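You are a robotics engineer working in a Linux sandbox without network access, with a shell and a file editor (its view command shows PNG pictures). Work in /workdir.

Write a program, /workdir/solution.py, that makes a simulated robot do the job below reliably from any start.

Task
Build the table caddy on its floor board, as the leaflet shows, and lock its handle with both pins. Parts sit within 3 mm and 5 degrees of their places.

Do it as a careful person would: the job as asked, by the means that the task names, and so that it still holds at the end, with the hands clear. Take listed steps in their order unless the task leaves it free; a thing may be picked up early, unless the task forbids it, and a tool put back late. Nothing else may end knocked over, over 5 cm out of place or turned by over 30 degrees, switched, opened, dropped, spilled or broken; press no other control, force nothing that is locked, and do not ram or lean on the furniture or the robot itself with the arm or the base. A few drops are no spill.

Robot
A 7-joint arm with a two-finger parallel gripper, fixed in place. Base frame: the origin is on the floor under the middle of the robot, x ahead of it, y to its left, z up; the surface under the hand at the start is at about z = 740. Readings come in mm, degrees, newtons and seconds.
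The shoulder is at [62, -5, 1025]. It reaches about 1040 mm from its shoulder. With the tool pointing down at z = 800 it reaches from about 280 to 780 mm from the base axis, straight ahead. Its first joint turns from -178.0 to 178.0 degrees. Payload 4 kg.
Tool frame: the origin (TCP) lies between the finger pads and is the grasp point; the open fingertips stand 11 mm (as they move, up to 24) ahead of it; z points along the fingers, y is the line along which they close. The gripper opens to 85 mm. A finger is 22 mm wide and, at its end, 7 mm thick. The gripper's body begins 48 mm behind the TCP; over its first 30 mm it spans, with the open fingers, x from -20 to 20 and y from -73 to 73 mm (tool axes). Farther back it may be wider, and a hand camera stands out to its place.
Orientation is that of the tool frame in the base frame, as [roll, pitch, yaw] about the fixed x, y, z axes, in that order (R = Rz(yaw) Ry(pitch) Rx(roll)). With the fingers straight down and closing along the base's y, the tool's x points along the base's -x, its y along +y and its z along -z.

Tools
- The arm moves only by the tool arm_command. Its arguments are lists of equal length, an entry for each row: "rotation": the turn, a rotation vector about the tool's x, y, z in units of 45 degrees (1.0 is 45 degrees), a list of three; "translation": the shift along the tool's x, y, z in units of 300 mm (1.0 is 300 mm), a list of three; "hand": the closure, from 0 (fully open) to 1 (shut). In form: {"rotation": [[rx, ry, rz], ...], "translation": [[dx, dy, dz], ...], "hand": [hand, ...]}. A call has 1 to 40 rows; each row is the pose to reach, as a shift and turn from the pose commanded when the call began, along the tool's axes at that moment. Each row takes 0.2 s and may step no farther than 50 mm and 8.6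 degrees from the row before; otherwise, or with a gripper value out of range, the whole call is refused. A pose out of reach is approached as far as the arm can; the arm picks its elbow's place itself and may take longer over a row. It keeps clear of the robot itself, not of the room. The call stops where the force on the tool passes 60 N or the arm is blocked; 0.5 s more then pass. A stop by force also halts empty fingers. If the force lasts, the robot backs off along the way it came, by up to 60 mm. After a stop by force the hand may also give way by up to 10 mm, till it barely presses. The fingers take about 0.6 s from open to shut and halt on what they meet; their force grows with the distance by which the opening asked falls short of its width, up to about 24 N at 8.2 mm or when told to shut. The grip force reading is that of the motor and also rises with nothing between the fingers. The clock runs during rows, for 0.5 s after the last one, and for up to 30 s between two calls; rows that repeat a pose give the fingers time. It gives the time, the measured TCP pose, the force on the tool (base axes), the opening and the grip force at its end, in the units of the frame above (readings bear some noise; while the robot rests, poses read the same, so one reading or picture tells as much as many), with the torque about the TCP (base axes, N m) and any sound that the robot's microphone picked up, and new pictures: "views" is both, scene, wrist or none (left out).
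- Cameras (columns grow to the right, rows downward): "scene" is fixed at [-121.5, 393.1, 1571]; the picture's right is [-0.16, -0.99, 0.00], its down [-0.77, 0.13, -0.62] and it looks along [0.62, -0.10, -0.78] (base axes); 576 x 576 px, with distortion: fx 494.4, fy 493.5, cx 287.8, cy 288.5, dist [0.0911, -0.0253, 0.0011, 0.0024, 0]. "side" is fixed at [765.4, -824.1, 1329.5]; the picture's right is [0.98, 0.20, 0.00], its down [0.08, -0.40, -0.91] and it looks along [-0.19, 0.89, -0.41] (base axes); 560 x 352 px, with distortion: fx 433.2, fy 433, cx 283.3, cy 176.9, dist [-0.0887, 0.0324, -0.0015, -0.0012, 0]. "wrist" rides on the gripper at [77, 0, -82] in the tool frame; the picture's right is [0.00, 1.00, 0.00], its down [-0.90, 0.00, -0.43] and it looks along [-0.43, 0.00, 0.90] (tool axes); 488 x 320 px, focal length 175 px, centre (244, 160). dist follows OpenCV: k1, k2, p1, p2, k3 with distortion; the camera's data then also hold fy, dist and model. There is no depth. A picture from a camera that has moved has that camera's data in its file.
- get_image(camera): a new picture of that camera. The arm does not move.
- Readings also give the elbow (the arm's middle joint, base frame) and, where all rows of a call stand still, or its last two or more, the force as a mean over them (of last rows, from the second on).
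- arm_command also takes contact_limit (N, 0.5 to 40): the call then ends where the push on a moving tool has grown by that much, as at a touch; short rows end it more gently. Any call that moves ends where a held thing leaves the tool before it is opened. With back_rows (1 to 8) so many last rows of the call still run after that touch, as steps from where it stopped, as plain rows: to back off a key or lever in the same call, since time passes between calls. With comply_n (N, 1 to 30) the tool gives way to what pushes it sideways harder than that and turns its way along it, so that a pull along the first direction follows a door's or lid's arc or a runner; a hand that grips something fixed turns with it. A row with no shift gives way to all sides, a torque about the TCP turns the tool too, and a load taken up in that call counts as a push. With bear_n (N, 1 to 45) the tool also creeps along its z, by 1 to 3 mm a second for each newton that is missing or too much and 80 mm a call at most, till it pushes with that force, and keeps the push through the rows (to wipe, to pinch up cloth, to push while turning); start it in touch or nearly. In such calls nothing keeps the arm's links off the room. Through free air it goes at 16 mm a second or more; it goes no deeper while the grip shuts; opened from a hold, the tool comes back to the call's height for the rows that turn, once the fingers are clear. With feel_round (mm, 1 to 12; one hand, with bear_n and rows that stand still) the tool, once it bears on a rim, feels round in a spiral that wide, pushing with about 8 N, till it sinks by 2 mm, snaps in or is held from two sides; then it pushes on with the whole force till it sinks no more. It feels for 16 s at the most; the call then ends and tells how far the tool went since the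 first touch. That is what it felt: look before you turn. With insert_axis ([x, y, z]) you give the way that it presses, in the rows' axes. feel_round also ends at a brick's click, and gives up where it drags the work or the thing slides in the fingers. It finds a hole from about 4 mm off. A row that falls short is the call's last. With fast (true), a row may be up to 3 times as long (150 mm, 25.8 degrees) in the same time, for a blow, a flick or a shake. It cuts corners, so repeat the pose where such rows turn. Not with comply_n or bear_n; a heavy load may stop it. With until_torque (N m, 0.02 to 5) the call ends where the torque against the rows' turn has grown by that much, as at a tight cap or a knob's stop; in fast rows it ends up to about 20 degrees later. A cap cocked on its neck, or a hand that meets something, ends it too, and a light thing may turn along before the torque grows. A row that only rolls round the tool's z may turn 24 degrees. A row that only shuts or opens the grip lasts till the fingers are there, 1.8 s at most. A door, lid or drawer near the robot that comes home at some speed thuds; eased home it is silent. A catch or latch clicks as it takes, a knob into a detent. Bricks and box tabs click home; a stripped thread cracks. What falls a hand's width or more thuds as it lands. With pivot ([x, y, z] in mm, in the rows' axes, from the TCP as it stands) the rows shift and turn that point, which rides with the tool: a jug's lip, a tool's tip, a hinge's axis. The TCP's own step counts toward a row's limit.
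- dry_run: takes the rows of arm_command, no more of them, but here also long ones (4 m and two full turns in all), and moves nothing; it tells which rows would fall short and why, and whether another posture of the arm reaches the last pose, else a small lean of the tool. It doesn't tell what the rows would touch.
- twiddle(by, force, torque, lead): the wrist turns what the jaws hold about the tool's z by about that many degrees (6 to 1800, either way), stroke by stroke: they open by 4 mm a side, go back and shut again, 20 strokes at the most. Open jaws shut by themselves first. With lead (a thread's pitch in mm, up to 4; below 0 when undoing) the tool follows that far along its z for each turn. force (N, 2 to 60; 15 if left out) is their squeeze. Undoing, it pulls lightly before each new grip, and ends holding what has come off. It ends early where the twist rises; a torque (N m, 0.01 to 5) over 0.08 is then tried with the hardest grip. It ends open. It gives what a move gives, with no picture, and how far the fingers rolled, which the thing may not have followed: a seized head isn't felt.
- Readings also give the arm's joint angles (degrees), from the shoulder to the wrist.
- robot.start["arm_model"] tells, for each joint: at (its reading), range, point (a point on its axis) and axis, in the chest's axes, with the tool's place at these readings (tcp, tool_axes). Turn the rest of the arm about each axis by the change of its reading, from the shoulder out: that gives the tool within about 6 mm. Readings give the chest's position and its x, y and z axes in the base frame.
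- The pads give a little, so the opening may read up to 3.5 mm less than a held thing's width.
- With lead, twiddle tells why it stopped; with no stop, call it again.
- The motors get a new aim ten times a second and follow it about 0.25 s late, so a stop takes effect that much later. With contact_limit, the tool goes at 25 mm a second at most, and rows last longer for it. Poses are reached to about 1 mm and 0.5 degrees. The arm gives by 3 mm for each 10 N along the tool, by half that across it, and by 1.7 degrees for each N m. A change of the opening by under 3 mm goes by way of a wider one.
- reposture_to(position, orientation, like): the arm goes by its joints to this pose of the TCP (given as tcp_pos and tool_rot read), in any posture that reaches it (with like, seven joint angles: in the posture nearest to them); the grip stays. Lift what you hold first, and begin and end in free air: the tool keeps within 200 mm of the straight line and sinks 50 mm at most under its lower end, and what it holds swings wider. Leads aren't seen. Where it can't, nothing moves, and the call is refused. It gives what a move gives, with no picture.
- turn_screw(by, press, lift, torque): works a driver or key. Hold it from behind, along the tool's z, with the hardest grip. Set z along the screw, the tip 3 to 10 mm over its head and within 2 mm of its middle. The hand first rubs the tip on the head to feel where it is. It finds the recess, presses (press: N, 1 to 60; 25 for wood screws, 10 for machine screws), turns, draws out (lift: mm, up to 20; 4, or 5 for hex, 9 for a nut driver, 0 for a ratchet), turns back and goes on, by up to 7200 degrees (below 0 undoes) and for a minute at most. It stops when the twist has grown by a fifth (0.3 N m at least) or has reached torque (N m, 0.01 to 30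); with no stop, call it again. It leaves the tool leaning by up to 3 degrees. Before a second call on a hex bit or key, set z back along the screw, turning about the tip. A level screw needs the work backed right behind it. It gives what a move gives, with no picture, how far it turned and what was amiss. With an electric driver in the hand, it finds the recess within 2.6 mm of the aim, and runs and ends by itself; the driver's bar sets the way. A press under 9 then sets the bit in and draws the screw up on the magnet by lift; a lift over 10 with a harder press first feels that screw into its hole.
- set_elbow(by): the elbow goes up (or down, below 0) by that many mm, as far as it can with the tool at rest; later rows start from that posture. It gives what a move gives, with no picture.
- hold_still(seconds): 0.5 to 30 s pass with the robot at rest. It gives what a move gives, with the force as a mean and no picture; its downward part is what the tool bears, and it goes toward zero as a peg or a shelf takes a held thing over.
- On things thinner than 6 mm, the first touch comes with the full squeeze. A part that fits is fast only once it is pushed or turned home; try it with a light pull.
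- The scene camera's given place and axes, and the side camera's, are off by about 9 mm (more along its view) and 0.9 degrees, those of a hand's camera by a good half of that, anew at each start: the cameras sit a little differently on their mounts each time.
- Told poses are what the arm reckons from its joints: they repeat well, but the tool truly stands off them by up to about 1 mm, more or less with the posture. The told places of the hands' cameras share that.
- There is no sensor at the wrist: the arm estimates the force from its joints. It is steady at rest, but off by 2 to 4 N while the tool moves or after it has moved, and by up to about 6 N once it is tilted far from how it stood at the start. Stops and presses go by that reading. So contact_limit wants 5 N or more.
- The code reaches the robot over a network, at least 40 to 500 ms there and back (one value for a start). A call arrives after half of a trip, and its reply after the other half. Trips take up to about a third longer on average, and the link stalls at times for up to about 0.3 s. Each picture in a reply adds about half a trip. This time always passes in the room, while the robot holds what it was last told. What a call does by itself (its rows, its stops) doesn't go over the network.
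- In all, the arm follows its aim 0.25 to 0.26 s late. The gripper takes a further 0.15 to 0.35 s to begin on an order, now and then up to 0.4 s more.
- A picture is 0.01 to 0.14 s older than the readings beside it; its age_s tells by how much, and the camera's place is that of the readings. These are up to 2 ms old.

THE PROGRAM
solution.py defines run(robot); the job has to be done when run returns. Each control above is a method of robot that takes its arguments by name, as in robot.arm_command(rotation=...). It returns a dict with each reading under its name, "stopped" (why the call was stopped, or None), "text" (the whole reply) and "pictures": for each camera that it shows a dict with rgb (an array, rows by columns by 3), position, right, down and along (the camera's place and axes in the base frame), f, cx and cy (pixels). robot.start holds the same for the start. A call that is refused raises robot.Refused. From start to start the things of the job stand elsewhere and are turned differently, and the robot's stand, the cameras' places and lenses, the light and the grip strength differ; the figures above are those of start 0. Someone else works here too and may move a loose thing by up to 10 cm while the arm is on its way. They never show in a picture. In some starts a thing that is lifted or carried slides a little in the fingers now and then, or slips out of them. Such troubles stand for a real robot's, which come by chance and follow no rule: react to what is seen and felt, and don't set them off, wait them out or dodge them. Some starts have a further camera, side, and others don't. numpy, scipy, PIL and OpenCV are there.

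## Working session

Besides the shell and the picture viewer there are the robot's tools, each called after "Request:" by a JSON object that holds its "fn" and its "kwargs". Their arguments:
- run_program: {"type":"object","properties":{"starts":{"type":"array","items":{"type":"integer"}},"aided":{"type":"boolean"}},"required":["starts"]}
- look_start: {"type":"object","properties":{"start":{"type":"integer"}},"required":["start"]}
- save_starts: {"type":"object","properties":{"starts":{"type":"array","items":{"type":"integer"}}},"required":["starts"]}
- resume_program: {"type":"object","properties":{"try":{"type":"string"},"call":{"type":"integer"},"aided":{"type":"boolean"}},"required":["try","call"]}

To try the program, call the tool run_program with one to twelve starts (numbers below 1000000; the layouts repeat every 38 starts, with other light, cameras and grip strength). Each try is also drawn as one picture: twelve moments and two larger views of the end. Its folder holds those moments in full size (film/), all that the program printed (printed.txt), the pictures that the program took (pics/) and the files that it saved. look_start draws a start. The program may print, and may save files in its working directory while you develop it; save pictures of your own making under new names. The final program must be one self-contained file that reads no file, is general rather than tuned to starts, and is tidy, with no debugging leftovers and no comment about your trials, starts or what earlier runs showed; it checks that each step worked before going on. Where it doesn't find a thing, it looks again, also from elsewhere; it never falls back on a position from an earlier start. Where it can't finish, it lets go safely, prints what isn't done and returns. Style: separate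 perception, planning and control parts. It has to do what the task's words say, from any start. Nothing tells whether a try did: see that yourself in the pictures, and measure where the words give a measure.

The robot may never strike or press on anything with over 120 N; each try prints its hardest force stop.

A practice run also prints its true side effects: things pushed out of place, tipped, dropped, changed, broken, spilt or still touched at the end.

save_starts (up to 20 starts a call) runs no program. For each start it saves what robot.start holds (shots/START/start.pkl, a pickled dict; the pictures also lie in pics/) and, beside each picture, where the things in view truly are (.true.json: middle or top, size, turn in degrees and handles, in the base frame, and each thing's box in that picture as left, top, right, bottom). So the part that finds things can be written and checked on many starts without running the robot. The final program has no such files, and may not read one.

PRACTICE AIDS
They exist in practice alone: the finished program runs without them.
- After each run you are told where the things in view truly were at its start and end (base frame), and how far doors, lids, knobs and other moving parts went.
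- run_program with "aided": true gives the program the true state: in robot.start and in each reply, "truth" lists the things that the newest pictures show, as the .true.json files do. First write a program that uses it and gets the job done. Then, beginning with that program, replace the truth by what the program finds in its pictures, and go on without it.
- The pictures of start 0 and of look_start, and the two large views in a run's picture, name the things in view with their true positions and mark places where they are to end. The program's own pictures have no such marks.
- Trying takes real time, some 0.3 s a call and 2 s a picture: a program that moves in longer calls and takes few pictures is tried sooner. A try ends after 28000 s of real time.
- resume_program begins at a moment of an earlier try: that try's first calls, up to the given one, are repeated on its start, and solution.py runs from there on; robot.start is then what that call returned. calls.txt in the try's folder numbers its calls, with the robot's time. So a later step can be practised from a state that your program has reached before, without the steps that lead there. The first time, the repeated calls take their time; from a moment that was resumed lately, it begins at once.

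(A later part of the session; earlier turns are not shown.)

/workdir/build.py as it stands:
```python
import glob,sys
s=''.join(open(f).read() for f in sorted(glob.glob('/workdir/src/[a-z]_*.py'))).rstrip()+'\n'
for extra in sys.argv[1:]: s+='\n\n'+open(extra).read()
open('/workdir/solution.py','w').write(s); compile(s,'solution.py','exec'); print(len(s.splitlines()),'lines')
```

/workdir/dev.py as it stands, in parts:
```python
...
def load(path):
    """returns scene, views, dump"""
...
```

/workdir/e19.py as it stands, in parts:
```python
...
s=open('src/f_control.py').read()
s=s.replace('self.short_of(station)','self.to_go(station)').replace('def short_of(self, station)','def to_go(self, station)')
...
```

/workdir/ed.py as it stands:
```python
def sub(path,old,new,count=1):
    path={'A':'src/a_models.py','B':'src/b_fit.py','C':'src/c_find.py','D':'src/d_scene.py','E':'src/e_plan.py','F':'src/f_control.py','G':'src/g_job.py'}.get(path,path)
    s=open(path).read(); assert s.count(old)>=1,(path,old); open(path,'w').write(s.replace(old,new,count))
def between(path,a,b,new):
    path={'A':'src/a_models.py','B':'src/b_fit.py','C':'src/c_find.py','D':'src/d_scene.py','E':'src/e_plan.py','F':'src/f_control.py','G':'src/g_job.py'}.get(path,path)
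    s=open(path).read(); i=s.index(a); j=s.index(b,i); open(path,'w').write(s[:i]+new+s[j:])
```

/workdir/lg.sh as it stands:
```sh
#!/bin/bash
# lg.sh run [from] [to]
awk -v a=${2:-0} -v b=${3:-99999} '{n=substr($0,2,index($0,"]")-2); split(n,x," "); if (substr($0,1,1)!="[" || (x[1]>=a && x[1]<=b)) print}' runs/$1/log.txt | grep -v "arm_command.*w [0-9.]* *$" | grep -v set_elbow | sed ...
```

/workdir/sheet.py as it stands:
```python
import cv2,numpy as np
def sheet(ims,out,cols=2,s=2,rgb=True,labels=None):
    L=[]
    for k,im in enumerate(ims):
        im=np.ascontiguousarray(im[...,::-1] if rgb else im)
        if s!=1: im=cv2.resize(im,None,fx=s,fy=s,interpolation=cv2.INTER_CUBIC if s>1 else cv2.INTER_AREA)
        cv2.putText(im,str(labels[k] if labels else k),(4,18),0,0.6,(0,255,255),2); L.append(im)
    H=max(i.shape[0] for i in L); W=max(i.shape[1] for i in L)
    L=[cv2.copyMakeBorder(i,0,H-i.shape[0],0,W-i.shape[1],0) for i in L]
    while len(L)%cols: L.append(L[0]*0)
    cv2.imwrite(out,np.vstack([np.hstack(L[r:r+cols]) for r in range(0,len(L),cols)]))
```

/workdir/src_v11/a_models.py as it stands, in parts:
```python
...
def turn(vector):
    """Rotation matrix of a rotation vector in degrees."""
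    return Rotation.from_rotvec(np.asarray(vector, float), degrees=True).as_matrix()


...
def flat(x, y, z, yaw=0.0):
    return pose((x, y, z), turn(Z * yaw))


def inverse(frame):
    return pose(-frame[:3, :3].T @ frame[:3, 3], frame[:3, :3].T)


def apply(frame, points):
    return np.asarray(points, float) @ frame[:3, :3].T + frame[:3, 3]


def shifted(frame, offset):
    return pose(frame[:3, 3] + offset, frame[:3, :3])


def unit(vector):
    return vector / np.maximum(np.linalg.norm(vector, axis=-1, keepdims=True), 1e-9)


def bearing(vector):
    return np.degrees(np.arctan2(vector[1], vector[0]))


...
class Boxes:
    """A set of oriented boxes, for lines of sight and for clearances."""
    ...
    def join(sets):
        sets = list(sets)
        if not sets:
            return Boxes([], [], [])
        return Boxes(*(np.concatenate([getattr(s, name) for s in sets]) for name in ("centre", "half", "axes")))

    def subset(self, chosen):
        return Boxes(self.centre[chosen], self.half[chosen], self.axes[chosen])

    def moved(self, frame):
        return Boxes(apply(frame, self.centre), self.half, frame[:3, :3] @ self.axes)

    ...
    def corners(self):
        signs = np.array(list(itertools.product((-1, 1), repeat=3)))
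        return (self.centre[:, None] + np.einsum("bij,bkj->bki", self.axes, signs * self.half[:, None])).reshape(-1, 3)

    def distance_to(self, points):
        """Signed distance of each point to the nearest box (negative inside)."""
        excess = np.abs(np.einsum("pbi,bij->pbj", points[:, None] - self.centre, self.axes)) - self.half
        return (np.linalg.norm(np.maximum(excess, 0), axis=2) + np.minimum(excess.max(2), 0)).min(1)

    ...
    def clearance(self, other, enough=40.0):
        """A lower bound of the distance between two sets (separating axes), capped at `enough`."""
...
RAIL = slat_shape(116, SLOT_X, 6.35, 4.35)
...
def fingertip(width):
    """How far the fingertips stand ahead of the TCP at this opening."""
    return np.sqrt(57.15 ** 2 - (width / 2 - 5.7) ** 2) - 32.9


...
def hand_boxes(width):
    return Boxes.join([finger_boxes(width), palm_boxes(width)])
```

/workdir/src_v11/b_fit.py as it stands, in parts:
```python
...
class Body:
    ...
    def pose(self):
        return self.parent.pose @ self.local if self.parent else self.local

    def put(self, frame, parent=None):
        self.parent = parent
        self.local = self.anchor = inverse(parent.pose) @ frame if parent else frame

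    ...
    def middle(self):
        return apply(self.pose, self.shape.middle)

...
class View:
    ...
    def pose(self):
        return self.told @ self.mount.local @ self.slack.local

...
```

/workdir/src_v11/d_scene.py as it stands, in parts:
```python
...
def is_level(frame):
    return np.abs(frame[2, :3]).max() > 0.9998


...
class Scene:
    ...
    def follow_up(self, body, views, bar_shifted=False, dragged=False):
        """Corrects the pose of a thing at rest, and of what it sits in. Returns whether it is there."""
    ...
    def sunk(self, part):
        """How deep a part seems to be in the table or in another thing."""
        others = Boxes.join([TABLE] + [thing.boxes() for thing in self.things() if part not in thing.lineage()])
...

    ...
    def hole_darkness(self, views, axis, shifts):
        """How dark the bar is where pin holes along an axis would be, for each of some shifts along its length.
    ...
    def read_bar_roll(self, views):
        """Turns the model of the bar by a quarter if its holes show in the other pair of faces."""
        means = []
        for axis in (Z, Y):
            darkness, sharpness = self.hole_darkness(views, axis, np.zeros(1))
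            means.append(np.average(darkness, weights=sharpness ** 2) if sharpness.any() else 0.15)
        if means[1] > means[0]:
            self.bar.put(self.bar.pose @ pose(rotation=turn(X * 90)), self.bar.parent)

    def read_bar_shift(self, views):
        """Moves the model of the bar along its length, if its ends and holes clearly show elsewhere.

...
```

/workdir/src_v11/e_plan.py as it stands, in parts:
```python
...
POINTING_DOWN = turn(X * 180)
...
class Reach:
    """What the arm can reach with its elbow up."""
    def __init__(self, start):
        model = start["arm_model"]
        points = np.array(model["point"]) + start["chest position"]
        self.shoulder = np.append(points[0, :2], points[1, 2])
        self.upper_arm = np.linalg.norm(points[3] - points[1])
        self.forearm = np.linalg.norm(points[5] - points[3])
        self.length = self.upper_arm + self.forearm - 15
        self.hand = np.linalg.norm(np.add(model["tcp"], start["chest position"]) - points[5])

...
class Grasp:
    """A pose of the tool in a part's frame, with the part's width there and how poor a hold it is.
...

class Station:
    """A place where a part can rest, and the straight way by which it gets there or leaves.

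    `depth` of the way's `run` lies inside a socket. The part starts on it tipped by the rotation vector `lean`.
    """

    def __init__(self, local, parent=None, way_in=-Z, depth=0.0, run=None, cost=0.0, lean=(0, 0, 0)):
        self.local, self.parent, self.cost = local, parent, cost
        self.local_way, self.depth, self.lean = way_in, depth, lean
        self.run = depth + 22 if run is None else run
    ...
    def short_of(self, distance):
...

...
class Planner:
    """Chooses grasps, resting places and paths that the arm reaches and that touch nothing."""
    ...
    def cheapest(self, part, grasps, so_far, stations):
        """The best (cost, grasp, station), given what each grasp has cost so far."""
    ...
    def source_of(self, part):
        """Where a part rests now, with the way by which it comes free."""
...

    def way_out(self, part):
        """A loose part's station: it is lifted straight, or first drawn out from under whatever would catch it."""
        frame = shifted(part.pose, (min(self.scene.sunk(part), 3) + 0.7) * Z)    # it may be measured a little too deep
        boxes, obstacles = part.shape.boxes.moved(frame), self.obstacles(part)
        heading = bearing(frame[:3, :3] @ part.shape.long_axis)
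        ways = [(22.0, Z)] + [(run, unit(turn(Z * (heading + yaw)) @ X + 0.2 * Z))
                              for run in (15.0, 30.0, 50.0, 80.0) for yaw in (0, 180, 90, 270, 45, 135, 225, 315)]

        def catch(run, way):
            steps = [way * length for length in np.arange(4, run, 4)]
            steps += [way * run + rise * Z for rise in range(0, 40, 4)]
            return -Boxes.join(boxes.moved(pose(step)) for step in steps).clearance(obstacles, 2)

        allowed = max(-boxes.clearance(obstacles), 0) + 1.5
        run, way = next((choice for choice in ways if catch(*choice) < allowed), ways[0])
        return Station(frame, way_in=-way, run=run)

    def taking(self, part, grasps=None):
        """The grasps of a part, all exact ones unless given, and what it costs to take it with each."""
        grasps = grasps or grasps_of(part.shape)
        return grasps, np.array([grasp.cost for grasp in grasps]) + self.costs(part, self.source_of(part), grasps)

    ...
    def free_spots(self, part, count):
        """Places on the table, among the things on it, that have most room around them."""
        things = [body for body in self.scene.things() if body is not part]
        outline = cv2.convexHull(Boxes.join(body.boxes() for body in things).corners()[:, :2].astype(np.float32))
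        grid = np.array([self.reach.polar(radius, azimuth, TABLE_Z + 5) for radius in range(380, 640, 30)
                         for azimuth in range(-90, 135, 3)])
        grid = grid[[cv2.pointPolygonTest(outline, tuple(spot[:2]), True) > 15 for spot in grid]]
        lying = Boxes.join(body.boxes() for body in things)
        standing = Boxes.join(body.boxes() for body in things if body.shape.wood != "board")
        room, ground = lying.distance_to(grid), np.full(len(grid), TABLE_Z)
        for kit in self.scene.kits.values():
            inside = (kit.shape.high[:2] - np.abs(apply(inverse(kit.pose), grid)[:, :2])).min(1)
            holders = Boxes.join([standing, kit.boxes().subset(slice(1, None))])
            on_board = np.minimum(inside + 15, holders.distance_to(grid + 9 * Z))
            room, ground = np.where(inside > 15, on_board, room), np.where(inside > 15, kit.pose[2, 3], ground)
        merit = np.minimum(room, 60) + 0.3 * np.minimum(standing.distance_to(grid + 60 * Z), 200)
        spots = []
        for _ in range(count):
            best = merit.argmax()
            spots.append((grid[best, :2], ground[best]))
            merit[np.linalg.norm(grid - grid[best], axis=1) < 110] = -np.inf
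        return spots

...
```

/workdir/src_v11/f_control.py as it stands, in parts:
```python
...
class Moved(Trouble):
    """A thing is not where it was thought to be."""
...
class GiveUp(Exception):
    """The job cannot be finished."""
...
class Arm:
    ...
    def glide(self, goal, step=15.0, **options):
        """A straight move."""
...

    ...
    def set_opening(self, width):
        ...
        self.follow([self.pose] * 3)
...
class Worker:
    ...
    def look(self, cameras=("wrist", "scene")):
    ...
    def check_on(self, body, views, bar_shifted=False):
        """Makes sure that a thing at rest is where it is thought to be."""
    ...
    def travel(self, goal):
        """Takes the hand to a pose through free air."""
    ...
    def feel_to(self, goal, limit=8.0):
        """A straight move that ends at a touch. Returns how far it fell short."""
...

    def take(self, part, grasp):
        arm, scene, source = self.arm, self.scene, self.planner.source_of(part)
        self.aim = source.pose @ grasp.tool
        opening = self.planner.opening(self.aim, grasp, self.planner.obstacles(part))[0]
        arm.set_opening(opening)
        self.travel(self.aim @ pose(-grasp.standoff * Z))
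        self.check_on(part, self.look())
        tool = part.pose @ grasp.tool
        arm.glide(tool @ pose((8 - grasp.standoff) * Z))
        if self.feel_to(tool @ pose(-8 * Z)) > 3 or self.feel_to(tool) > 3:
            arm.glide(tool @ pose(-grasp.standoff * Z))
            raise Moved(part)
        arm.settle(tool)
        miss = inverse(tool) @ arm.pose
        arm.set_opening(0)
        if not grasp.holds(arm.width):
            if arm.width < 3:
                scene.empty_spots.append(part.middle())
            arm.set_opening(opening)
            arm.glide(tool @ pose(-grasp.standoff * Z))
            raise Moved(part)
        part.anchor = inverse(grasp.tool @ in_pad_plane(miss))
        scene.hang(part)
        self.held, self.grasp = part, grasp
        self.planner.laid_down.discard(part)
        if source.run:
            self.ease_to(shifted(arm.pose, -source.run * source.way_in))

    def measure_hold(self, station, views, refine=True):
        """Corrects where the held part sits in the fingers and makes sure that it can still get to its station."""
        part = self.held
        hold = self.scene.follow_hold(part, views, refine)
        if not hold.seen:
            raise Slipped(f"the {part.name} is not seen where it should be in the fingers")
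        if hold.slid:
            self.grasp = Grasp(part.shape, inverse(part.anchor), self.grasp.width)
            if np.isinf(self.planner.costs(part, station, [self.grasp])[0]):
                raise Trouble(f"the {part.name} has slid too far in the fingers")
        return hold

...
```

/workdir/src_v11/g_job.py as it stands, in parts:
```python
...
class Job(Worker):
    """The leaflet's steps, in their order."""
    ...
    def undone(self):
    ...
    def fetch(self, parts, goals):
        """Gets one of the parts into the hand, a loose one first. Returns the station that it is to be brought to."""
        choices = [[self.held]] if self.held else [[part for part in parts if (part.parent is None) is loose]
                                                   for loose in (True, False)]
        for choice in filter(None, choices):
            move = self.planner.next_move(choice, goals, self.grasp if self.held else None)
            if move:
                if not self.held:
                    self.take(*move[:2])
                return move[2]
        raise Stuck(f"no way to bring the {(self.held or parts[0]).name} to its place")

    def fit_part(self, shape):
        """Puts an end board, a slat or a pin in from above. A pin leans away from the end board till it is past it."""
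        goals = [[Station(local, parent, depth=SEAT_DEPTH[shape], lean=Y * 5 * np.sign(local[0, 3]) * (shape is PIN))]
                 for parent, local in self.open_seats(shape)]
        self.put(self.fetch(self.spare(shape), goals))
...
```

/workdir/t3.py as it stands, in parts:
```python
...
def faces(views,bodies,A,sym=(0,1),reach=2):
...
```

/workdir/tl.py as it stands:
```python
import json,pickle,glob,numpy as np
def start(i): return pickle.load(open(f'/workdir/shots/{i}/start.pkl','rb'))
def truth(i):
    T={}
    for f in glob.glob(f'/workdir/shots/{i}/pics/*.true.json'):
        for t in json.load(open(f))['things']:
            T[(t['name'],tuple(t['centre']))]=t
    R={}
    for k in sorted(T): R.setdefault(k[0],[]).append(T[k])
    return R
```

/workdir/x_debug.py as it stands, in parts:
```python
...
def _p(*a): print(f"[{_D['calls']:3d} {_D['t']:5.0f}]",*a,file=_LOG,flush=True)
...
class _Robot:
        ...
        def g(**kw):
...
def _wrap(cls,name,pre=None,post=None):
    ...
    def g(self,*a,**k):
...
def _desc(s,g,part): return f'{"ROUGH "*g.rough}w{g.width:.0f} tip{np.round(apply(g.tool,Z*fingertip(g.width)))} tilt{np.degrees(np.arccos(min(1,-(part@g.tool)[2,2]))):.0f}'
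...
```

View /workdir/v/a607.png

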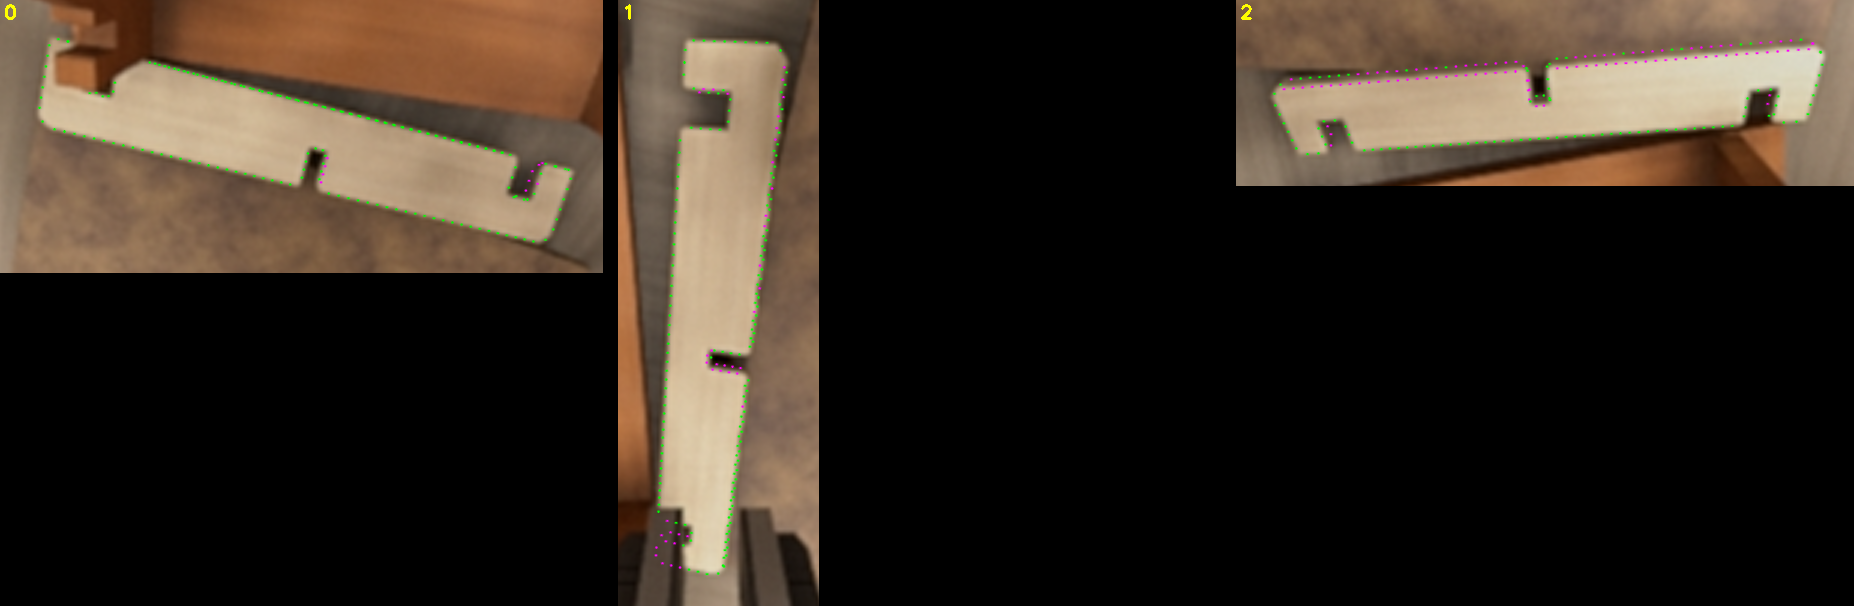

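```bash
cd /workdir && cat > t74.py <<'E'
from dev import *
rows=[]
for f in sorted(glob.glob('runs/03[3-9]_*/d*_up.pkl')+glob.glob('runs/040_*/d*_up.pkl')):
    d=pickle.load(open(f,'rb'))
    if d['extra']!='handle bar' or d['state']['bodies']['handle bar'][1] or len(d['views'])!=2: continue
    sc,views,d=load(f)
    if not sc.follow_up(sc.bar,views): continue
    out=[]
    for vs in (views[:1],views):
        for axis in (Z,Y):
            dk,sh=sc.hole_darkness(vs,axis,np.zeros(1))
            out+=[np.average(dk,weights=sh**2) if sh.any() else 0.15, sh.max(initial=0)]
    print(f[5:-7],round(abs(sc.bar.pose[2,2]),1),np.array(out))
E
export OMP_NUM_THREADS=1 OPENBLAS_NUM_THREADS=1; python t74.py; cat ed.py
```

```text
033_start512/d197 1.0 [ 1.95  1.2   0.15  0.    1.89  1.2  -0.06  0.31]
033_start513/d252 1.0 [ 1.89  0.7   0.15  0.    1.68  0.7  -0.1   0.27]
033_start514/d195 1.0 [2.05 0.67 0.15 0.   1.56 0.67 0.   0.15]
033_start515/d219 1.0 [ 1.38  1.3   0.15  0.    1.35  1.3  -0.03  0.34]
033_start516/d198 1.0 [1.61 1.28 0.15 0.   1.55 1.28 0.02 0.35]
033_start517/d195 1.0 [ 2.35  1.24  0.15  0.    2.19  1.24 -0.05  0.49]
033_start518/d197 1.0 [ 1.98  0.71  0.15  0.    1.58  0.71 -0.01  0.19]
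033_start519/d198 1.0 [0.89 0.52 0.15 0.   1.5  0.52 0.02 0.34]
033_start520/d215 0.0 [ 0.15  0.   -0.42  1.18  0.15  0.   -0.37  1.18]
033_start521/d248 1.0 [ 1.97  0.52  0.15  0.    1.37  0.59 -0.05  0.21]
033_start522/d194 1.0 [ 3.04  1.28  0.15  0.    2.84  1.28 -0.01  0.26]
033_start523/d193 1.0 [ 1.87  0.72  0.15  0.    1.58  0.72 -0.    0.32]
034_start524/d319 1.0 [ 2.27  1.26  0.15  0.    2.18  1.26 -0.1   0.45]
034_start524/d356 1.0 [ 2.2   1.25  0.15  0.    2.1   1.25 -0.04  0.45]
034_start525/d197 1.0 [ 2.27  0.69  0.15  0.    1.95  0.69 -0.03  0.27]
034_start526/d202 1.0 [1.78 0.68 0.15 0.   1.62 0.68 0.04 0.38]
034_start527/d192 1.0 [ 1.89  0.62  0.15  0.    1.67  0.62 -0.02  0.25]
034_start528/d192 1.0 [2.18 0.66 0.15 0.   1.84 0.66 0.01 0.24]
034_start529/d216 1.0 [ 0.96  1.24  0.15  0.    0.95  1.24 -0.06  0.27]
034_start530/d198 1.0 [ 1.72  0.7   0.15  0.    1.49  0.7  -0.05  0.3 ]
034_start531/d193 1.0 [ 1.62  0.68  0.15  0.    1.39  0.68 -0.    0.28]
034_start532/d190 1.0 [ 2.38  0.68  0.15  0.    1.71  0.68 -0.07  0.22]
034_start533/d200 1.0 [1.43 1.22 0.15 0.   1.48 1.22 0.15 0.  ]
034_start534/d204 1.0 [ 2.    0.68  0.15  0.    1.54  0.68 -0.06  0.45]
034_start535/d223 1.0 [ 2.03  1.24  0.15  0.    2.    1.24 -0.03  0.28]
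035_start529/d199 1.0 [ 0.84  1.21  0.15  0.    0.85  1.21 -0.04  0.27]
035_start532/d194 1.0 [ 1.95  0.68  0.15  0.    1.54  0.68 -0.05  0.22]
036_start513/d275 1.0 [ 1.85  0.7   0.15  0.    1.62  0.7  -0.08  0.26]
036_start518/d198 1.0 [ 2.12  0.71  0.15  0.    1.61  0.71 -0.02  0.19]
036_start521/d206 1.0 [ 1.99  0.51  0.15  0.    1.45  0.59 -0.07  0.22]
036_start529/d198 1.0 [ 0.93  1.24  0.15  0.    0.95  1.24 -0.07  0.27]
036_start532/d194 1.0 [ 2.16  0.68  0.15  0.    1.65  0.68 -0.05  0.23]
036_start535/d198 1.0 [ 1.15  0.71  0.15  0.    1.46  0.71 -0.    0.28]
037_start518/d197 1.0 [ 2.26  0.71  0.15  0.    1.73  0.71 -0.02  0.19]
037_start529/d207 1.0 [ 0.89  1.23  0.15  0.    0.88  1.23 -0.02  0.27]
037_start532/d198 1.0 [ 1.97  0.68  0.15  0.    1.57  0.68 -0.05  0.22]
037_start535/d238 1.0 [ 1.16  0.71  0.15  0.    1.43  0.71 -0.02  0.28]
038_start536/d237 1.0 [ 2.25  0.66  0.15  0.    1.95  0.66 -0.06  0.26]
038_start537/d198 1.0 [ 1.62  1.35  0.15  0.    1.65  1.35 -0.06  0.16]
038_start538/d194 1.0 [1.66 1.22 0.15 0.   1.51 1.22 0.   0.33]
038_start539/d203 1.0 [ 1.92  0.7   0.15  0.    1.69  0.7  -0.07  0.3 ]
038_start539/d240 1.0 [2.07 0.7  0.15 0.   1.93 0.7  0.02 0.31]
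038_start540/d199 1.0 [ 1.89  0.48  0.15  0.    1.45  0.55 -0.02  0.44]
038_start541/d197 1.0 [ 2.08  1.29  0.15  0.    1.88  1.29 -0.13  0.5 ]
038_start542/d195 1.0 [ 2.02  0.7   0.15  0.    1.55  0.7  -0.02  0.34]
038_start543/d229 1.0 [ 1.65  1.26  0.15  0.    1.58  1.26 -0.02  0.32]
038_start544/d201 1.0 [0.73 0.68 0.15 0.   0.8  0.68 0.02 0.14]
038_start545/d210 1.0 [2.84 1.33 0.15 0.   2.46 1.33 0.   0.26]
038_start567/d197 1.0 [1.07 1.41 0.15 0.   1.11 1.41 0.05 0.19]
038_start570/d191 1.0 [ 2.13  0.65  0.15  0.    1.8   0.65 -0.06  0.45]
040_start604/d237 0.1 [ 0.15  0.    2.01  0.79 -0.05  0.18  1.76  0.79]
040_start604/d272 1.0 [ 2.06  0.71  0.15  0.    1.73  0.71 -0.04  0.2 ]
040_start604/d309 1.0 [ 1.71  0.71  0.15  0.    1.46  0.71 -0.08  0.2 ]
040_start607/d475 1.0 [2.04 0.8  0.15 0.   1.73 0.8  0.15 0.  ]
def sub(path,old,new,count=1):
    path={'A':'src/a_models.py','B':'src/b_fit.py','C':'src/c_find.py','D':'src/d_scene.py','E':'src/e_plan.py','F':'src/f_control.py','G':'src/g_job.py'}.get(path,path)
    s=open(path).read(); assert s.count(old)>=1,(path,old); open(path,'w').write(s.replace(old,new,count))
def between(path,a,b,new):
    path={'A':'src/a_models.py','B':'src/b_fit.py','C':'src/c_find.py','D':'src/d_scene.py','E':'src/e_plan.py','F':'src/f_control.py','G':'src/g_job.py'}.get(path,path)
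    s=open(path).read(); i=s.index(a); j=s.index(b,i); open(path,'w').write(s[:i]+new+s[j:])
```

```bash
cd /workdir && python - <<'E'
from ed import *
sub('D','''        """Turns the model of the bar by a quarter if its holes show in the other pair of faces."""''','''        """Turns the model of the bar by a quarter if its holes show in the other pair of faces. Tells if they do."""''')
sub('D','''            self.bar.put(self.bar.pose @ pose(rotation=turn(X * 90)), self.bar.parent)

''','''            self.bar.put(self.bar.pose @ pose(rotation=turn(X * 90)), self.bar.parent)
        return means[1] > means[0]

''')
between('E','    def way_out(self, part):','    def taking(','''    def free_ways(self, part, ways):
        """The stations of a loose part for those of some ways (length, direction) on which nothing would catch it."""
        frame = shifted(part.pose, (min(self.scene.sunk(part), 3) + 0.7) * Z)    # it may be measured a little too deep
        boxes, obstacles = part.shape.boxes.moved(frame), self.obstacles(part)
        allowed = min(boxes.clearance(obstacles), 0) - 1.5
        for run, way in ways:
            steps = [way * length for length in np.arange(4, run, 4)]
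            steps += [way * run + rise * Z for rise in range(0, 40, 4)]
            if Boxes.join(boxes.moved(pose(step)) for step in steps).clearance(obstacles, 2) > allowed:
                yield Station(frame, way_in=-way, run=run)

    def way_out(self, part):
        """A loose part's station: it is lifted straight, or first drawn out from under whatever would catch it."""
        ways = [(22.0, Z), *itertools.product((15.0, 30.0, 50.0, 80.0), directions_round(part, 0.2))]
        return next(self.free_ways(part, ways), Station(shifted(part.pose, 2 * Z)))

    def way_to_drag(self, part):
        """For a loose part with no room for the fingers round it: where to touch it, and which way to drag it."""
        things = [body for body in self.scene.things() if body is not part]
        standing = Boxes.join(body.boxes().subset(slice(body.shape.wood == "board", None)) for body in things)
        outline = outline_of(things)
        ways = itertools.product((30.0, 55.0), directions_round(part, 0.0 if is_level(part.pose) else 0.35))
        stations = list(self.free_ways(part, ways))
        for station in stations:
            points = apply(station.short_of(station.run), part.shape.corners)
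            outside = max(0.0, -cv2.pointPolygonTest(outline, tuple(points.mean(0)[:2]), True))
            station.cost = (station.run / 4 + outside / 2 - np.minimum(standing.distance_to(points), 40).mean()) / 6
        touches = touches_of(part)
        return self.cheapest(part, touches, np.array([touch.cost for touch in touches]),
                             sorted(stations, key=lambda station: station.cost)[:6])[1:]

''')
sub('E','''class Station:
''','''def touches_of(part):
    """The ways to lay the shut fingertips on top of a loose part, upright or aslant, as grasps of no width."""
    shape, frame = part.shape, part.pose
    level = flat(*part.middle(), bearing(frame[:3, :3] @ shape.long_axis))
    tips = np.array([(x, y, fingertip(0)) for x in (-8.5, 8.5) for y in (-6.5, 6.5)])
    rotations = [turn(direction * tilt) @ level[:3, :3] @ turn(Z * yaw) @ POINTING_DOWN for yaw in (0, 90, 180, 270)
                 for tilt in (0, 25) for direction in directions_round(part, 0)[:8 if tilt else 1]]
    touches = []
    for along, across in itertools.product((0, 14, -14, 45, -45), (0, 4, -4, 13, -13)):
        plumb = apply(level, [(along, across, z) for z in np.arange(40, -20, -0.5)])
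        inside = plumb[shape.boxes.distance_to(apply(inverse(frame), plumb)) < -1.5]
        for rotation in rotations if len(inside) else []:
            heights = tips @ rotation[2]
            lowest = tips[heights < heights.min() + 0.1].mean(0)
            tool = inverse(frame) @ pose(inside[0] + 2 * Z - rotation @ lowest, rotation)
            if hand_boxes(0).moved(tool).clearance(shape.boxes) > -3:
                touches.append(Grasp(shape, tool, 0, np.hypot(along, across) / 40))
    return touches


def directions_round(part, slope):
    """Along a part, across it and in between, rising by a slope."""
    heading = bearing(part.pose[:3, :3] @ part.shape.long_axis)
    return [unit(turn(Z * (heading + yaw)) @ X + slope * Z) for yaw in (0, 180, 90, 270, 45, 135, 225, 315)]


def outline_of(things):
    """The outline round some things, seen from above. All within it is on the table."""
    return cv2.convexHull(Boxes.join(body.boxes() for body in things).corners()[:, :2].astype(np.float32))


class Station:
''')
sub('E','''        outline = cv2.convexHull(Boxes.join(body.boxes() for body in things).corners()[:, :2].astype(np.float32))
        grid''','''        outline = outline_of(things)
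        grid''')
between('F','    def take(self, part, grasp):','        arm.glide(tool @ pose((8 - grasp.standoff)','''    def come_to(self, part, grasp, opening):
        """Brings the hand before a part and checks on it from there. Returns the tool pose of the grasp."""
        self.arm.set_opening(opening)
        self.travel(self.aim @ pose(-grasp.standoff * Z))
        views = self.look()
        self.check_on(part, views)
        if part is self.scene.bar and not part.parent and self.scene.read_bar_roll(views):
            raise Moved(part)
        return part.pose @ grasp.tool

    def take(self, part, grasp):
        arm, scene, source = self.arm, self.scene, self.planner.source_of(part)
        self.aim = source.pose @ grasp.tool
        opening = self.planner.opening(self.aim, grasp, self.planner.obstacles(part))[0]
        tool = self.come_to(part, grasp, opening)
''')
sub('F','''    def measure_hold(self''','''    def drag(self, part, touch, station):
        """Lays the shut fingertips on a part and draws it along the table with them."""
        arm, self.aim = self.arm, station.pose @ touch.tool
        tool = self.come_to(part, touch, 0)
        arm.glide(tool @ pose(-12 * Z))
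        if 1 < self.feel_to(tool @ pose(7 * Z), 6.0) < 12:
            arm.glide(shifted(arm.pose, -station.run * station.way_in * (1, 1, 0)), step=3.0, bear_n=7.0)
        arm.glide(arm.pose @ pose(-touch.standoff * Z), step=10.0)

    def measure_hold(self''')
sub('G','''                return move[2]
''','''                return move[2]
        for part in choices[0] if not self.held else []:
            touch, station = self.planner.way_to_drag(part)
            if touch:
                self.drag(part, touch, station)
                raise Moved(part)
''')
E
cat > t75.py <<'E'
from dev import *
sc,views,d=load('v/s607.pkl')
st=start(607); pl=Planner(sc,Reach(st),np.array(st['pictures']['scene']['position']))
r1=sc.parts['side rail 1']
t=time.time(); print(len(touches_of(r1)),time.time()-t)
t=time.time(); g,s=pl.way_to_drag(r1); print(time.time()-t)
F=inverse(sc.floor.pose)
print(s.run,F[:3,:3]@-s.way_in,s.cost,apply(F@s.pose@g.tool,Z*fingertip(0)),(F@s.pose@g.tool)[:3,:3],g.standoff)
E
export OMP_NUM_THREADS=1 OPENBLAS_NUM_THREADS=1; python t75.py; cat simdrop.py | head -70; cat x_drop.py
```

```text
648 0.20006299018859863
8.063097476959229
30.0 [-0.1  -0.94  0.33] -5.194586643894362 [-16.46 -82.06   0.09] [[ 0.99 -0.11  0.  ]
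 [-0.11 -0.99  0.  ]
 [ 0.   -0.   -1.  ]] 42.0
"""Planning test with parts dropped at random."""
from sim import *
def settle(sc,part,spot,rng):
    sh=part.shape; others=Boxes.join([TABLE]+[b.boxes() for b in sc.things() if b is not part])
    base=turn(Z*rng.uniform(0,360))@resting_turns(sh)[0]@sh.twins[rng.integers(len(sh.twins))][:3,:3]
    vol=sh.boxes.half.prod(1); com=vol@sh.boxes.centre/vol.sum()
    a=base@sh.long_axis; b=np.cross(Z,a)
    def height(p):
        R=turn(b*p[0])@turn(a*p[1])@base; F=pose(np.r_[spot,0]-R@com,R); z=1100.
        for _ in range(40):
            c=sh.boxes.moved(shifted(F,z*Z)).clearance(others,200)
            if c<0.15: break
            z-=c
        return z,shifted(F,z*Z)
    p=np.zeros(2); h,F=height(p)
    for step in (12,6,3,1.5,0.7):
        for _ in range(5):
            c=[(height(p+step*np.array(d)),p+step*np.array(d)) for d in ((1,0),(-1,0),(0,2),(0,-2),(1,2),(1,-2),(-1,2),(-1,-2))]
            (h2,F2),p2=min(c,key=lambda x:x[0][0])
            if h2>h-0.02 or np.abs(p2).max()>60: break
            h,F,p=h2,F2,p2
    return F,p
def trial(i,shape,seed):
    rng=np.random.default_rng(seed); job=setup(i)
    if job is None: return None
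    sc=job.scene
    for sh in STEPS:
        if sh is shape: break
        for (par,loc),part in zip(sc.seats(sh),[p for p in sc.parts.values() if p.shape is sh]): part.put(par.pose@loc,par)
    parts=[p for p in sc.parts.values() if p.shape is shape]; seats=sc.seats(shape); k=rng.permutation(len(seats))
    if len(parts)==2: parts[0].put(seats[k[1]][0].pose@seats[k[1]][1],seats[k[1]][0])
    part=parts[-1]; goal=(seats[k[0]][0].pose@seats[k[0]][1])[:2,3]
    for _ in range(20):
        u=rng.uniform(); F,p=settle(sc,part,part.middle()[:2]*(1-u)+goal*u+rng.normal(size=2)*25,rng)
        if apply(F,shape.middle)[2]<860: break
    part.put(F); mid=part.middle()
    def lay(st):
        job.hover(st); job.arm.follow([job.carrying(st.pose)]); part=job.held; job.let_go(st); job.log.append('(rough)')
        R=part.pose[:3,:3]; a=R@shape.long_axis; base=resting_turns(shape)[0]
        part.put(resting_pose(shape,turn(Z*(bearing(a)-bearing(base@shape.long_axis)))@base,apply(part.pose,shape.corners)[:,2].min(),part.middle()))
    job.lay_down=lay
    job.undone=lambda:[shape] if job.open_seats(shape) else []
    job.centre_handle=lambda:False; r=go(job)
    return r,f'{i} {seed} {part.name} {r} floor-frame {np.round(apply(inverse(sc.floor.pose),mid))} lean {np.round(p)} room {job.minroom:.0f} '+' '.join(dict.fromkeys(job.log))
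if __name__=='__main__':
    shape=eval(sys.argv[1]); n=ok=0; t=time.time(); moves=[]
    for seed in eval(sys.argv[2]):
        r=trial(seed%38,shape,seed)
        if r:
            n+=1; ok+=r[0]=='ok'
            if r[0]!='ok' or len(sys.argv)>3: print(r[1],flush=True)
    print(ok,'of',n,f'{time.time()-t:.0f}s')
_F={}
_init=Job.__init__
def _finit(s,robot):
    _init(s,robot); rnd=_F['rnd']=np.random.default_rng(int(np.asarray(robot.start['pictures']['scene']['rgb']).sum()))
    shapes=[RAIL,DIVIDER,END_BOARD,PIN,BAR]
    _F['drop']=[shapes[i] for i in rnd.choice(5,2,replace=False,p=[.25,.22,.25,.18,.1])]
    _F['stale']=-1; _F['takes']=0; _F['when']=int(rnd.integers(2)); _F['bar']=False
    _p('FAULTS',[_NAMES[x] for x in _F['drop']],_F['stale'],_F['when'],_F['bar'])
Job.__init__=_finit
def _stale(s,body):
    rnd=_F['rnd']; others=Boxes.join(b.boxes() for b in s.scene.things() if body not in b.lineage() and b.shape.wood!='board' and s.scene.hand not in b.lineage())
    for _ in range(50):
        d=turn(Z*rnd.uniform(0,360))@X*rnd.uniform(50,100); F=pose(body.pose[:3,3]+d,turn(Z*rnd.uniform(-15,15))@body.pose[:3,:3])
        if body.shape.boxes.moved(F).clearance(others)>5 and np.linalg.norm(F[:2,3])<700: break
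    body.put(F); _p('STALE',body.name,d)
_fetch=Job.fetch
def _ffetch(s,parts,goals):
    if not s.held:
        if _F['takes']==_F['stale'] and _F['when']==0: _F['stale']=-1; _stale(s,s.scene.floor)
        if _F['bar'] and parts[0] is s.scene.bar: _F['bar']=False; _stale(s,s.scene.bar)
    r=_fetch(s,parts,goals)
    if _F['takes']==_F['stale']: _F['stale']=-1; _stale(s,s.scene.floor)
    _F['takes']+=1
    return r
Job.fetch=_ffetch
_hover=Worker.hover
def _fhover(s,station):
    if s.held.shape in _F['drop']:
        _F['drop'].remove(s.held.shape); arm=s.arm
        path=s.planner.route(arm.pose,s.hovering(station),round(arm.width),s.held,arm.joints[6])
        if path is not None:
            k=int(_F['rnd'].integers(2,max(3,int(0.7*len(path))))); follow=arm.follow
            def f(p,**o):
                arm.follow=follow; follow(p[:k]); _p('DROP',s.held.name,s.held.middle()); arm.closure=0.6; follow([arm.pose]*3); arm.closure=1.0
                return follow(np.concatenate([[arm.pose]*4,p[k:]]))
            arm.follow=f
    return _hover(s,station)
Worker.hover=_fhover
```

```bash
cd /workdir && head -c 1500 x_slide.py; echo; echo ----; head -c 1200 x_rim.py; echo; sed -n 158,190p runs/039_start607/calls.txt | tr '\n' ';'
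```

```text
def _tr(name): return [t for t in _D['truth'] if t['name']==name]
def _trial(s,station,back,fwd,plan):
    side = np.sign(station.local[0, 3])
    hole, hinge = pose((side * SLOT_X, 0, HOLE_Z)), np.cross(Z, station.local_way) * abs(side)
    def tool(left, dip, lift):
        local = shifted(station.local, lift * Z - left * station.local_way)
        return s.carrying(station.frame @ hole @ pose(rotation=turn(hinge * dip)) @ inverse(hole) @ local)
    w=station.way_in; out=[]
    for lift,amp in plan:
        now=s.to_go(station); s.ease_to(tool(now,-1,0.5)); s.wiggle(tool(now,-1,0.5),(tool(back,-1,0.5)-tool(now,-1,0.5))[:3,3],1.5*Z); s.scene.follow_drag(s.look())
        s.ease_to(tool(back,2,lift)); s.look(); f0=np.array(_tr('caddy floor')[0]['centre']); stop=''
        a,b=tool(back,2,lift),tool(fwd,2,lift)
        if amp: s.wiggle(a,(b-a)[:3,3],amp*Z)
        elif s.feel_to(b,7.0)>3: stop='S'
        s.scene.follow_drag(s.look()); f=_tr('caddy floor')[0]
        out.append(f"{lift},{amp}: {(f['centre']-f0)@w:.0f}{stop}{' T%d'%f['tilt'] if f['tilt'] else ''} z{_tr('handle bar')[0]['centre'][2]-900:.0f}e{max(t['centre'][2] for t in _tr('end board'))-834:.0f}")
    print(' | '.join(out))
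_PLAN=[(l,a) for l in (-2,2.5,-1,1.5,0.3) for a in (0,1.5)]
_sl=Worker.slide
def _slide(s,station):
    x=abs(station.local[0,3])
    if x>80 and not _D.get('one'):
        _D['one']=1; _sl(s,Station(shifted(station.local,-30*station.local_way),station.parent,station.local_way)); _trial(s,st
----
def _trials(s,shape,plan):
    goals=[[Station(local,parent,depth=SEAT_DEPTH[shape])] for parent,local in s.open_seats(shape)]
    st=s.fetch(s.spare(shape),goals); part=s.held; s.hover(st)
    for y,yaw,amp in plan:
        s.line_up(st)
        def tool(d,dy=0): return s.carrying(st.short_of(d)@flat(0,y+dy,0,yaw))
        s.feel_to(tool(37.5),9.0); s.arm.settle(tool(37.5)); f0=s.scene.floor.pose
        stop=s.feel_to(tool(21),9.0)>3
        if amp and not stop:
            n=18; s.arm.follow([tool(21-7*i/n,amp*np.sin(2*np.pi*i/6)) for i in range(1,n+1)])
            F=_D['last']['force']
        else: F=''
        if not stop: s.feel_to(tool(8),9.0)
        short=s.to_go(st); before=part.pose; views=s.look(); hold=s.measure_hold(st,views); s.scene.follow_up(s.scene.floor,views)
        proud=apply(st.pose-part.pose,part.shape.corners)@st.way_in
        print(_NAMES[shape][-4:],y,yaw,'amp',amp,'short',round(short,1),'proud',np.round([proud.min(),proud.max()],1),'slid'*bool(hold.slid),'floor',np.round(_p6(inverse(f0)@s.scene.floor.pose)[[0,1,5]],1))
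        s.ease_to(s.carrying(st.short_of(max(proud.max(),0)+2))); s.ease_to(s.carrying(st.short_of(44))); s.ease_to(s.hovering(st))
 
158 279.6 s get_image;159 283.6 s arm_command;160 284.7 s hold_still;161 284.8 s get_image;162 285.0 s get_image;163 317.1 s arm_command;164 318.2 s hold_still;165 318.3 s get_image;166 318.5 s get_image;167 318.7 s get_image;168 321.6 s arm_command;169 322.7 s hold_still;170 322.8 s get_image;171 323.0 s get_image;172 323.2 s get_image;173 327.0 s arm_command;174 328.8 s set_elbow;175 329.9 s hold_still;176 330.0 s get_image;177 330.2 s get_image;178 330.4 s get_image;179 332.6 s arm_command;180 333.7 s hold_still;181 333.9 s get_image;182 334.2 s get_image;183 338.2 s arm_command;184 339.4 s hold_still;185 339.5 s get_image;186 339.6 s get_image;187 343.6 s arm_command;188 344.8 s hold_still;189 344.9 s get_image;190 345.1 s get_image;
```

```bash
cd /workdir && cat > mkresume.py <<'E'
import sys,pickle,numpy as np
from tl import start
d=pickle.load(open(sys.argv[1],'rb'))['state']; st=start(int(sys.argv[2]))
L=lambda a:np.round(np.asarray(a,float),6).tolist()
S=dict(bodies={n:(L(l),p,pl) for n,(l,p,pl) in d['bodies'].items() if n not in('hand','grip')},mounts={n:L(m) for n,m in d['mounts'].items()},
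       model={k:L(v) for k,v in st['arm_model'].items() if k in('point','tcp')},chest=L(st['chest position']))
open('x_resume.py','w').write('_S='+repr(S)+'''
_run0=run
def _survey(s):
    sc=s.scene; B={b.name:b for b in [sc.floor,sc.leaflet,*sc.kits.values(),*sc.parts.values()]}
    for n,(loc,par,pl) in _S['bodies'].items():
        B[n].local=B[n].anchor=np.array(loc); B[n].parent=B[par] if par else None
        if pl: sc.placed.add(B[n])
    for n,m in _S['mounts'].items(): sc.mounts[n].local=np.array(m)
Job.survey=_survey
def run(robot):
    class R:
        def __getattr__(s,k): return getattr(robot,k)
    r=R(); st=dict(robot.hold_still(seconds=0.5)); st['arm_model']=_S['model']; st['chest position']=_S['chest']
    st['pictures']={n:robot.get_image(camera=n)['pictures'][n] for n in _S['mounts']}; r.start=st
    _run0(r)
''')
E
python mkresume.py v/s607.pkl 607
cat >> x_debug.py <<'E'
_wrap(Worker,'drag',lambda s,part,g,st:_p('DRAGPART',part.name,st.run,st.way_in,_desc(s,g,part.pose),part.middle()),lambda s,x,r,*a:_p('  dragged',s.arm.pose[:3,3]))
E
cat > x_stop.py <<'E'
_ns=Job.next_step
def _ns2(s):
    if RAIL not in s.undone(): raise GiveUp('test over')
    return _ns(s)
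Job.next_step=_ns2
E
python build.py x_debug.py x_stop.py x_resume.py
```

```text
2861 lines
```

Request:
{"fn": "resume_program", "kwargs": {"try": "039_start607", "call": 184}}

```text
start 607: the program ran to its end; ended at 719 s after 176 calls; force stops 0; side effects: none; picture: runs/042_start607/film.png
truly, at the start (base frame, mm): caddy floor middle [481.0, 421.0, 748.0], turned 58.0 degrees; end board middle [201.0, 764.0, 845.0], turned 38.0 degrees; side rail middle [648.0, 281.0, 767.0], turned 45.0 degrees; end board middle [241.0, 712.0, 845.0], turned 38.0 degrees; side rail middle [689.0, 240.0, 767.0], turned 45.0 degrees; short divider middle [116.0, 660.0, 767.0], turned -52.0 degrees; handle bar middle [740.0, 196.0, 748.0], turned 45.0 degrees; locking pin middle [197.0, 597.0, 779.0], turned -52.0 degrees; locking pin middle [261.0, 645.0, 779.0], turned -52.0 degrees; parts board middle [202.0, 689.0, 757.0], turned -52.0 degrees
truly, at the end (base frame, mm): caddy floor middle [481.0, 422.0, 748.0], turned 58.0 degrees; end board middle [532.0, 502.0, 834.0], turned -32.0 degrees; side rail middle [517.0, 399.0, 798.0], turned -122.0 degrees; end board middle [430.0, 341.0, 834.0], turned 148.0 degrees; side rail middle [446.0, 444.0, 798.0], turned 58.0 degrees; short divider middle [116.0, 660.0, 767.0], turned -52.0 degrees; handle bar middle [740.0, 196.0, 748.0], turned 45.0 degrees; locking pin middle [197.0, 597.0, 779.0], turned -52.0 degrees; locking pin middle [261.0, 645.0, 779.0], turned -52.0 degrees; parts board middle [640.0, 290.0, 750.0], turned -45.0 degrees; caddy leaflet middle [659.0, 653.0, 873.0], turned -51.0 degrees
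Stopped: test over. Not done: 1 x divider, 1 x handle bar, 2 x locking pin, the final check.
troubles: 2 ['9:side rail 1 is not where it was', '78:side rail 1 is not where it was'] t 719.0
```

```bash
cd /workdir && ./lg.sh 042_start607 | cut -c1-170; cat runs/042_start607/log.txt | sed -n 1,8p | cut -c1-200
```

```text
[0 0] DRAGPART side rail 1 30.0 [-0.74 0.59 -0.33] w0 tip[-0. 4. -3.] tilt0 [544.66 362.28 751.08]
[5 375] follow_up side rail 1 True moved [-0.06 -0.97 0.31 0.71 0.01 -0.06] wr0.94/135 sc0.86/69 
[7 379] arm_command 6 [542.3 364.2 778.6] F [-0.2 -1.1 1.8] w 0.0  6 touch
[9 384] dragged [564.6 346.1 817.4]
[9 384] TROUBLE the side rail 1 is not where it was
[9 384] SEEK side rail 1 [545.02 361.87 750.22]
[20 395] follow_up side rail 1 True moved [1.15 1.52 11.68 0.49 4.24 0.22] wr1.00/89 sc0.69/90 wr1.00/89 
[20 395] EXAMINE [554.44 356.02 754.37]
[32 410] find side rail 1 True [554.12 356.33 756.16 56.34 32.66 48.44] 0.90 
[32 410] follow_up rail kit True moved [2.48 1.29 -0.09 -0.02 -0.03 -0.08] sc0.94/189 wr0.78/121 si0.89/149 
[32 410] TAKE side rail 1 w36 tip[25. -1. 0.] tilt29
[37 448] follow_up side rail 1 True moved [0.61 -3.35 -0.49 3.04 0.16 -0.54] wr0.74/186 sc0.89/81 
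[44 459] taken w 36.7 [59.6 50.3 21.3 88.7 11. 26.9 2.9]
[44 459] PUT None [263.37 456.67 744. 90. 0. 0. ] w36 tip[25. -1. 0.] tilt15
[48 466] hold side rail 1 True 9.9 slid [-1.38 -0.32 1.88 -0.13 0.63 0.72] wr0.78/168 sc0.93/87 
[52 469] hold side rail 1 True 0.0 slid [-1.71 -0.44 1.75 -0.1 0.53 0.69] wr0.78/167 sc0.95/87 
[56 474] hold side rail 1 True 0.0 slid [-1.46 -0.39 1.75 -0.07 0.62 0.67] wr0.81/167 sc0.95/87 
[58 477] arm_command 5 [283.3 456.1 769.4] F [-0.8 -1.3 -0.5] w 36.7  5 touch
[58 477] pushed: short 1.3 off [-0.03 1.33 0.2 0. 0.01 -0.15] [87.4 46.1 23.9 100.5 -6.4 31.2 -65. ]
[63 482] follow_up side rail 1 True moved [-0.41 -0.13 0.35 -0.16 -0.11 0.06] wr0.94/196 sc0.93/99 
[63 482] TAKE side rail 1 w36 tip[-19. -1. 0.] tilt15
[69 518] follow_up side rail 1 True moved [0.07 0.35 -0.12 -0.39 0. -0.15] wr0.89/170 sc0.97/101 
[78 533] TROUBLE the side rail 1 is not where it was
[78 533] SEEK side rail 1 [263.72 455.65 766.12]
[88 543] find side rail 1 True [261.49 456.08 743.78 89.79 0.17 0.25] 0.96 
[88 543] EXAMINE [261.49 456.08 743.78]
[100 562] find side rail 1 True [261.52 456.16 743.76 89.3 0.04 0.31] 0.93 
[100 562] TAKE side rail 1 w36 tip[-19. -1. 0.] tilt15
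[106 603] follow_up side rail 1 True moved [0.34 0.47 -0.06 0.46 0.03 -0.13] wr0.91/170 sc0.94/101 
[113 614] taken w 35.9 [66.3 43.4 -18. 101.4 42.9 42.2 67.4]
[113 614] PUT end kit [-60. 45. 116. 69.28 69.28 -69.28] w36 tip[-19. -1. 0.] tilt75
[118 626] hold side rail 1 True 0.0 slid [0.7 0.41 0.39 0.13 -0.04 0.28] wr0.78/214 sc1.00/27 
[118 626] follow_up end kit True moved [-0.08 0.44 0. -0. -0. -0.03] wr0.97/23 sc0.91/24 
[122 631] hold side rail 1 True 0.0 slid [0.33 0.38 0.53 0.1 -0.08 0.22] wr0.78/213 sc1.00/22 
[122 631] follow_up end kit True moved [0.09 0.16 -0.56 0.02 -0.01 0.01] wr0.95/30 sc0.98/7 
[127 639] arm_command 8 [215.2 747.1 889.1] F [-2. -1.9 2.2] w 35.9  8 touch
[127 639] pushed: short 0.4 off [-0.36 -0.82 -0.77 -0.2 0.05 -0.39] [51.2 68.1 -11.1 66.7 -83.8 60.2 132.4]
[132 644] follow_up side rail 1 True moved [-0.71 -0.51 -0.52 -0.16 -0.07 0.19] wr0.74/160 sc1.00/31 
[132 644] TAKE side rail 1 w8 tip[-20. 0. -8.] tilt90
[139 666] follow_up side rail 1 True moved [0.19 -0.62 0.29 0.89 -0.01 -0.03] wr0.98/144 sc0.92/70 
[146 678] taken w 8.1 [126.6 79.4 52.3 74.8 71.5 40.3 -145.4]
[146 678] PUT floor board [0. -42. 42. 0. 0. 180.] w8 tip[-20. 0. -8.] tilt0
[150 688] hold side rail 1 True 9.9 slid [0.11 -0.33 2.39 0.13 1.91 -0.11] wr0.95/123 sc0.94/50 
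[150 688] follow_up floor board True moved [-0.14 -0.34 0.39 -0.01 0.02 0.03] wr1.00/24 sc0.92/71 
[154 691] hold side rail 1 True 0.0 slid [0.07 -0.14 2.35 0.09 1.86 -0.13] wr0.91/125 sc0.96/49 
[154 691] follow_up floor board True moved [0.03 -0.06 0.1 -0.01 0.03 -0.01] wr1.00/24 sc0.93/71 
[158 696] hold side rail 1 True 0.0 slid [-0.26 -0.09 2.56 0.01 2.13 -0.14] wr0.98/123 sc0.96/48 
[158 696] follow_up floor board True moved [-0.31 -0.06 -0.15 -0.02 -0. -0.01] wr0.94/62 sc0.91/70 
[166 712] arm_command 5 [528.2 417.3 816.2] F [0.8 0.2 1.6] w 8.1  5 touch
[166 712] pushed: short -0.1 off [-0.48 0.36 -0.12 -0.08 0.3 0.02] [31.2 59.6 -26.8 57.3 24.8 70. 2.5]
[171 716] follow_up side rail 1 True moved [-0.09 0.29 0.04 -0.32 0.08 -0.04] wr0.97/141 sc1.00/52 
[171 716] Traceback (most recent call last):
 File "solution.py", line 2741, in run
 job.build()
 ~~~~~~~~~^^
 File "solution.py", line 2699, in build
 if not self.next_step():
 ~~~~~~~~~~~~~~^^
 File "solution.py", line 2842, in _ns2
 if RAIL not in s.undone(): raise GiveUp('test over')
 ^^^^^^^^^^^^^^^^^^^^^^^^^
<run_path>.GiveUp: test over

[172 719] cpu 140.095787407
[  0     0] DRAGPART side rail 1 30.0 [-0.74  0.59 -0.33] w0 tip[-0.  4. -3.] tilt0 [544.66 362.28 751.08]
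[  5   375] follow_up side rail 1 True moved [-0.06 -0.97  0.31  0.71  0.01 -0.06]  wr0.94/135 sc0.86/69 
[  7   379]     arm_command 6 [542.3 364.2 778.6] F [-0.2 -1.1  1.8] w 0.0 stopped in row 6: the force on the tool chang  
[  9   384]   dragged [564.6 346.1 817.4]
[  9   384] TROUBLE the side rail 1 is not where it was
[  9   384] SEEK side rail 1 [545.02 361.87 750.22]
[ 16   394]     set_elbow 0 [ 532.7  353.4 1040.2] F [ 1.3 -1.   0.3] w 0.0  [ 28.8  42.6 -21.2  47.   14.5  92.3 142.8] 
[ 20   395] follow_up side rail 1 True moved [ 1.15  1.52 11.68  0.49  4.24  0.22]  wr1.00/89 sc0.69/90 wr1.00/89 
```

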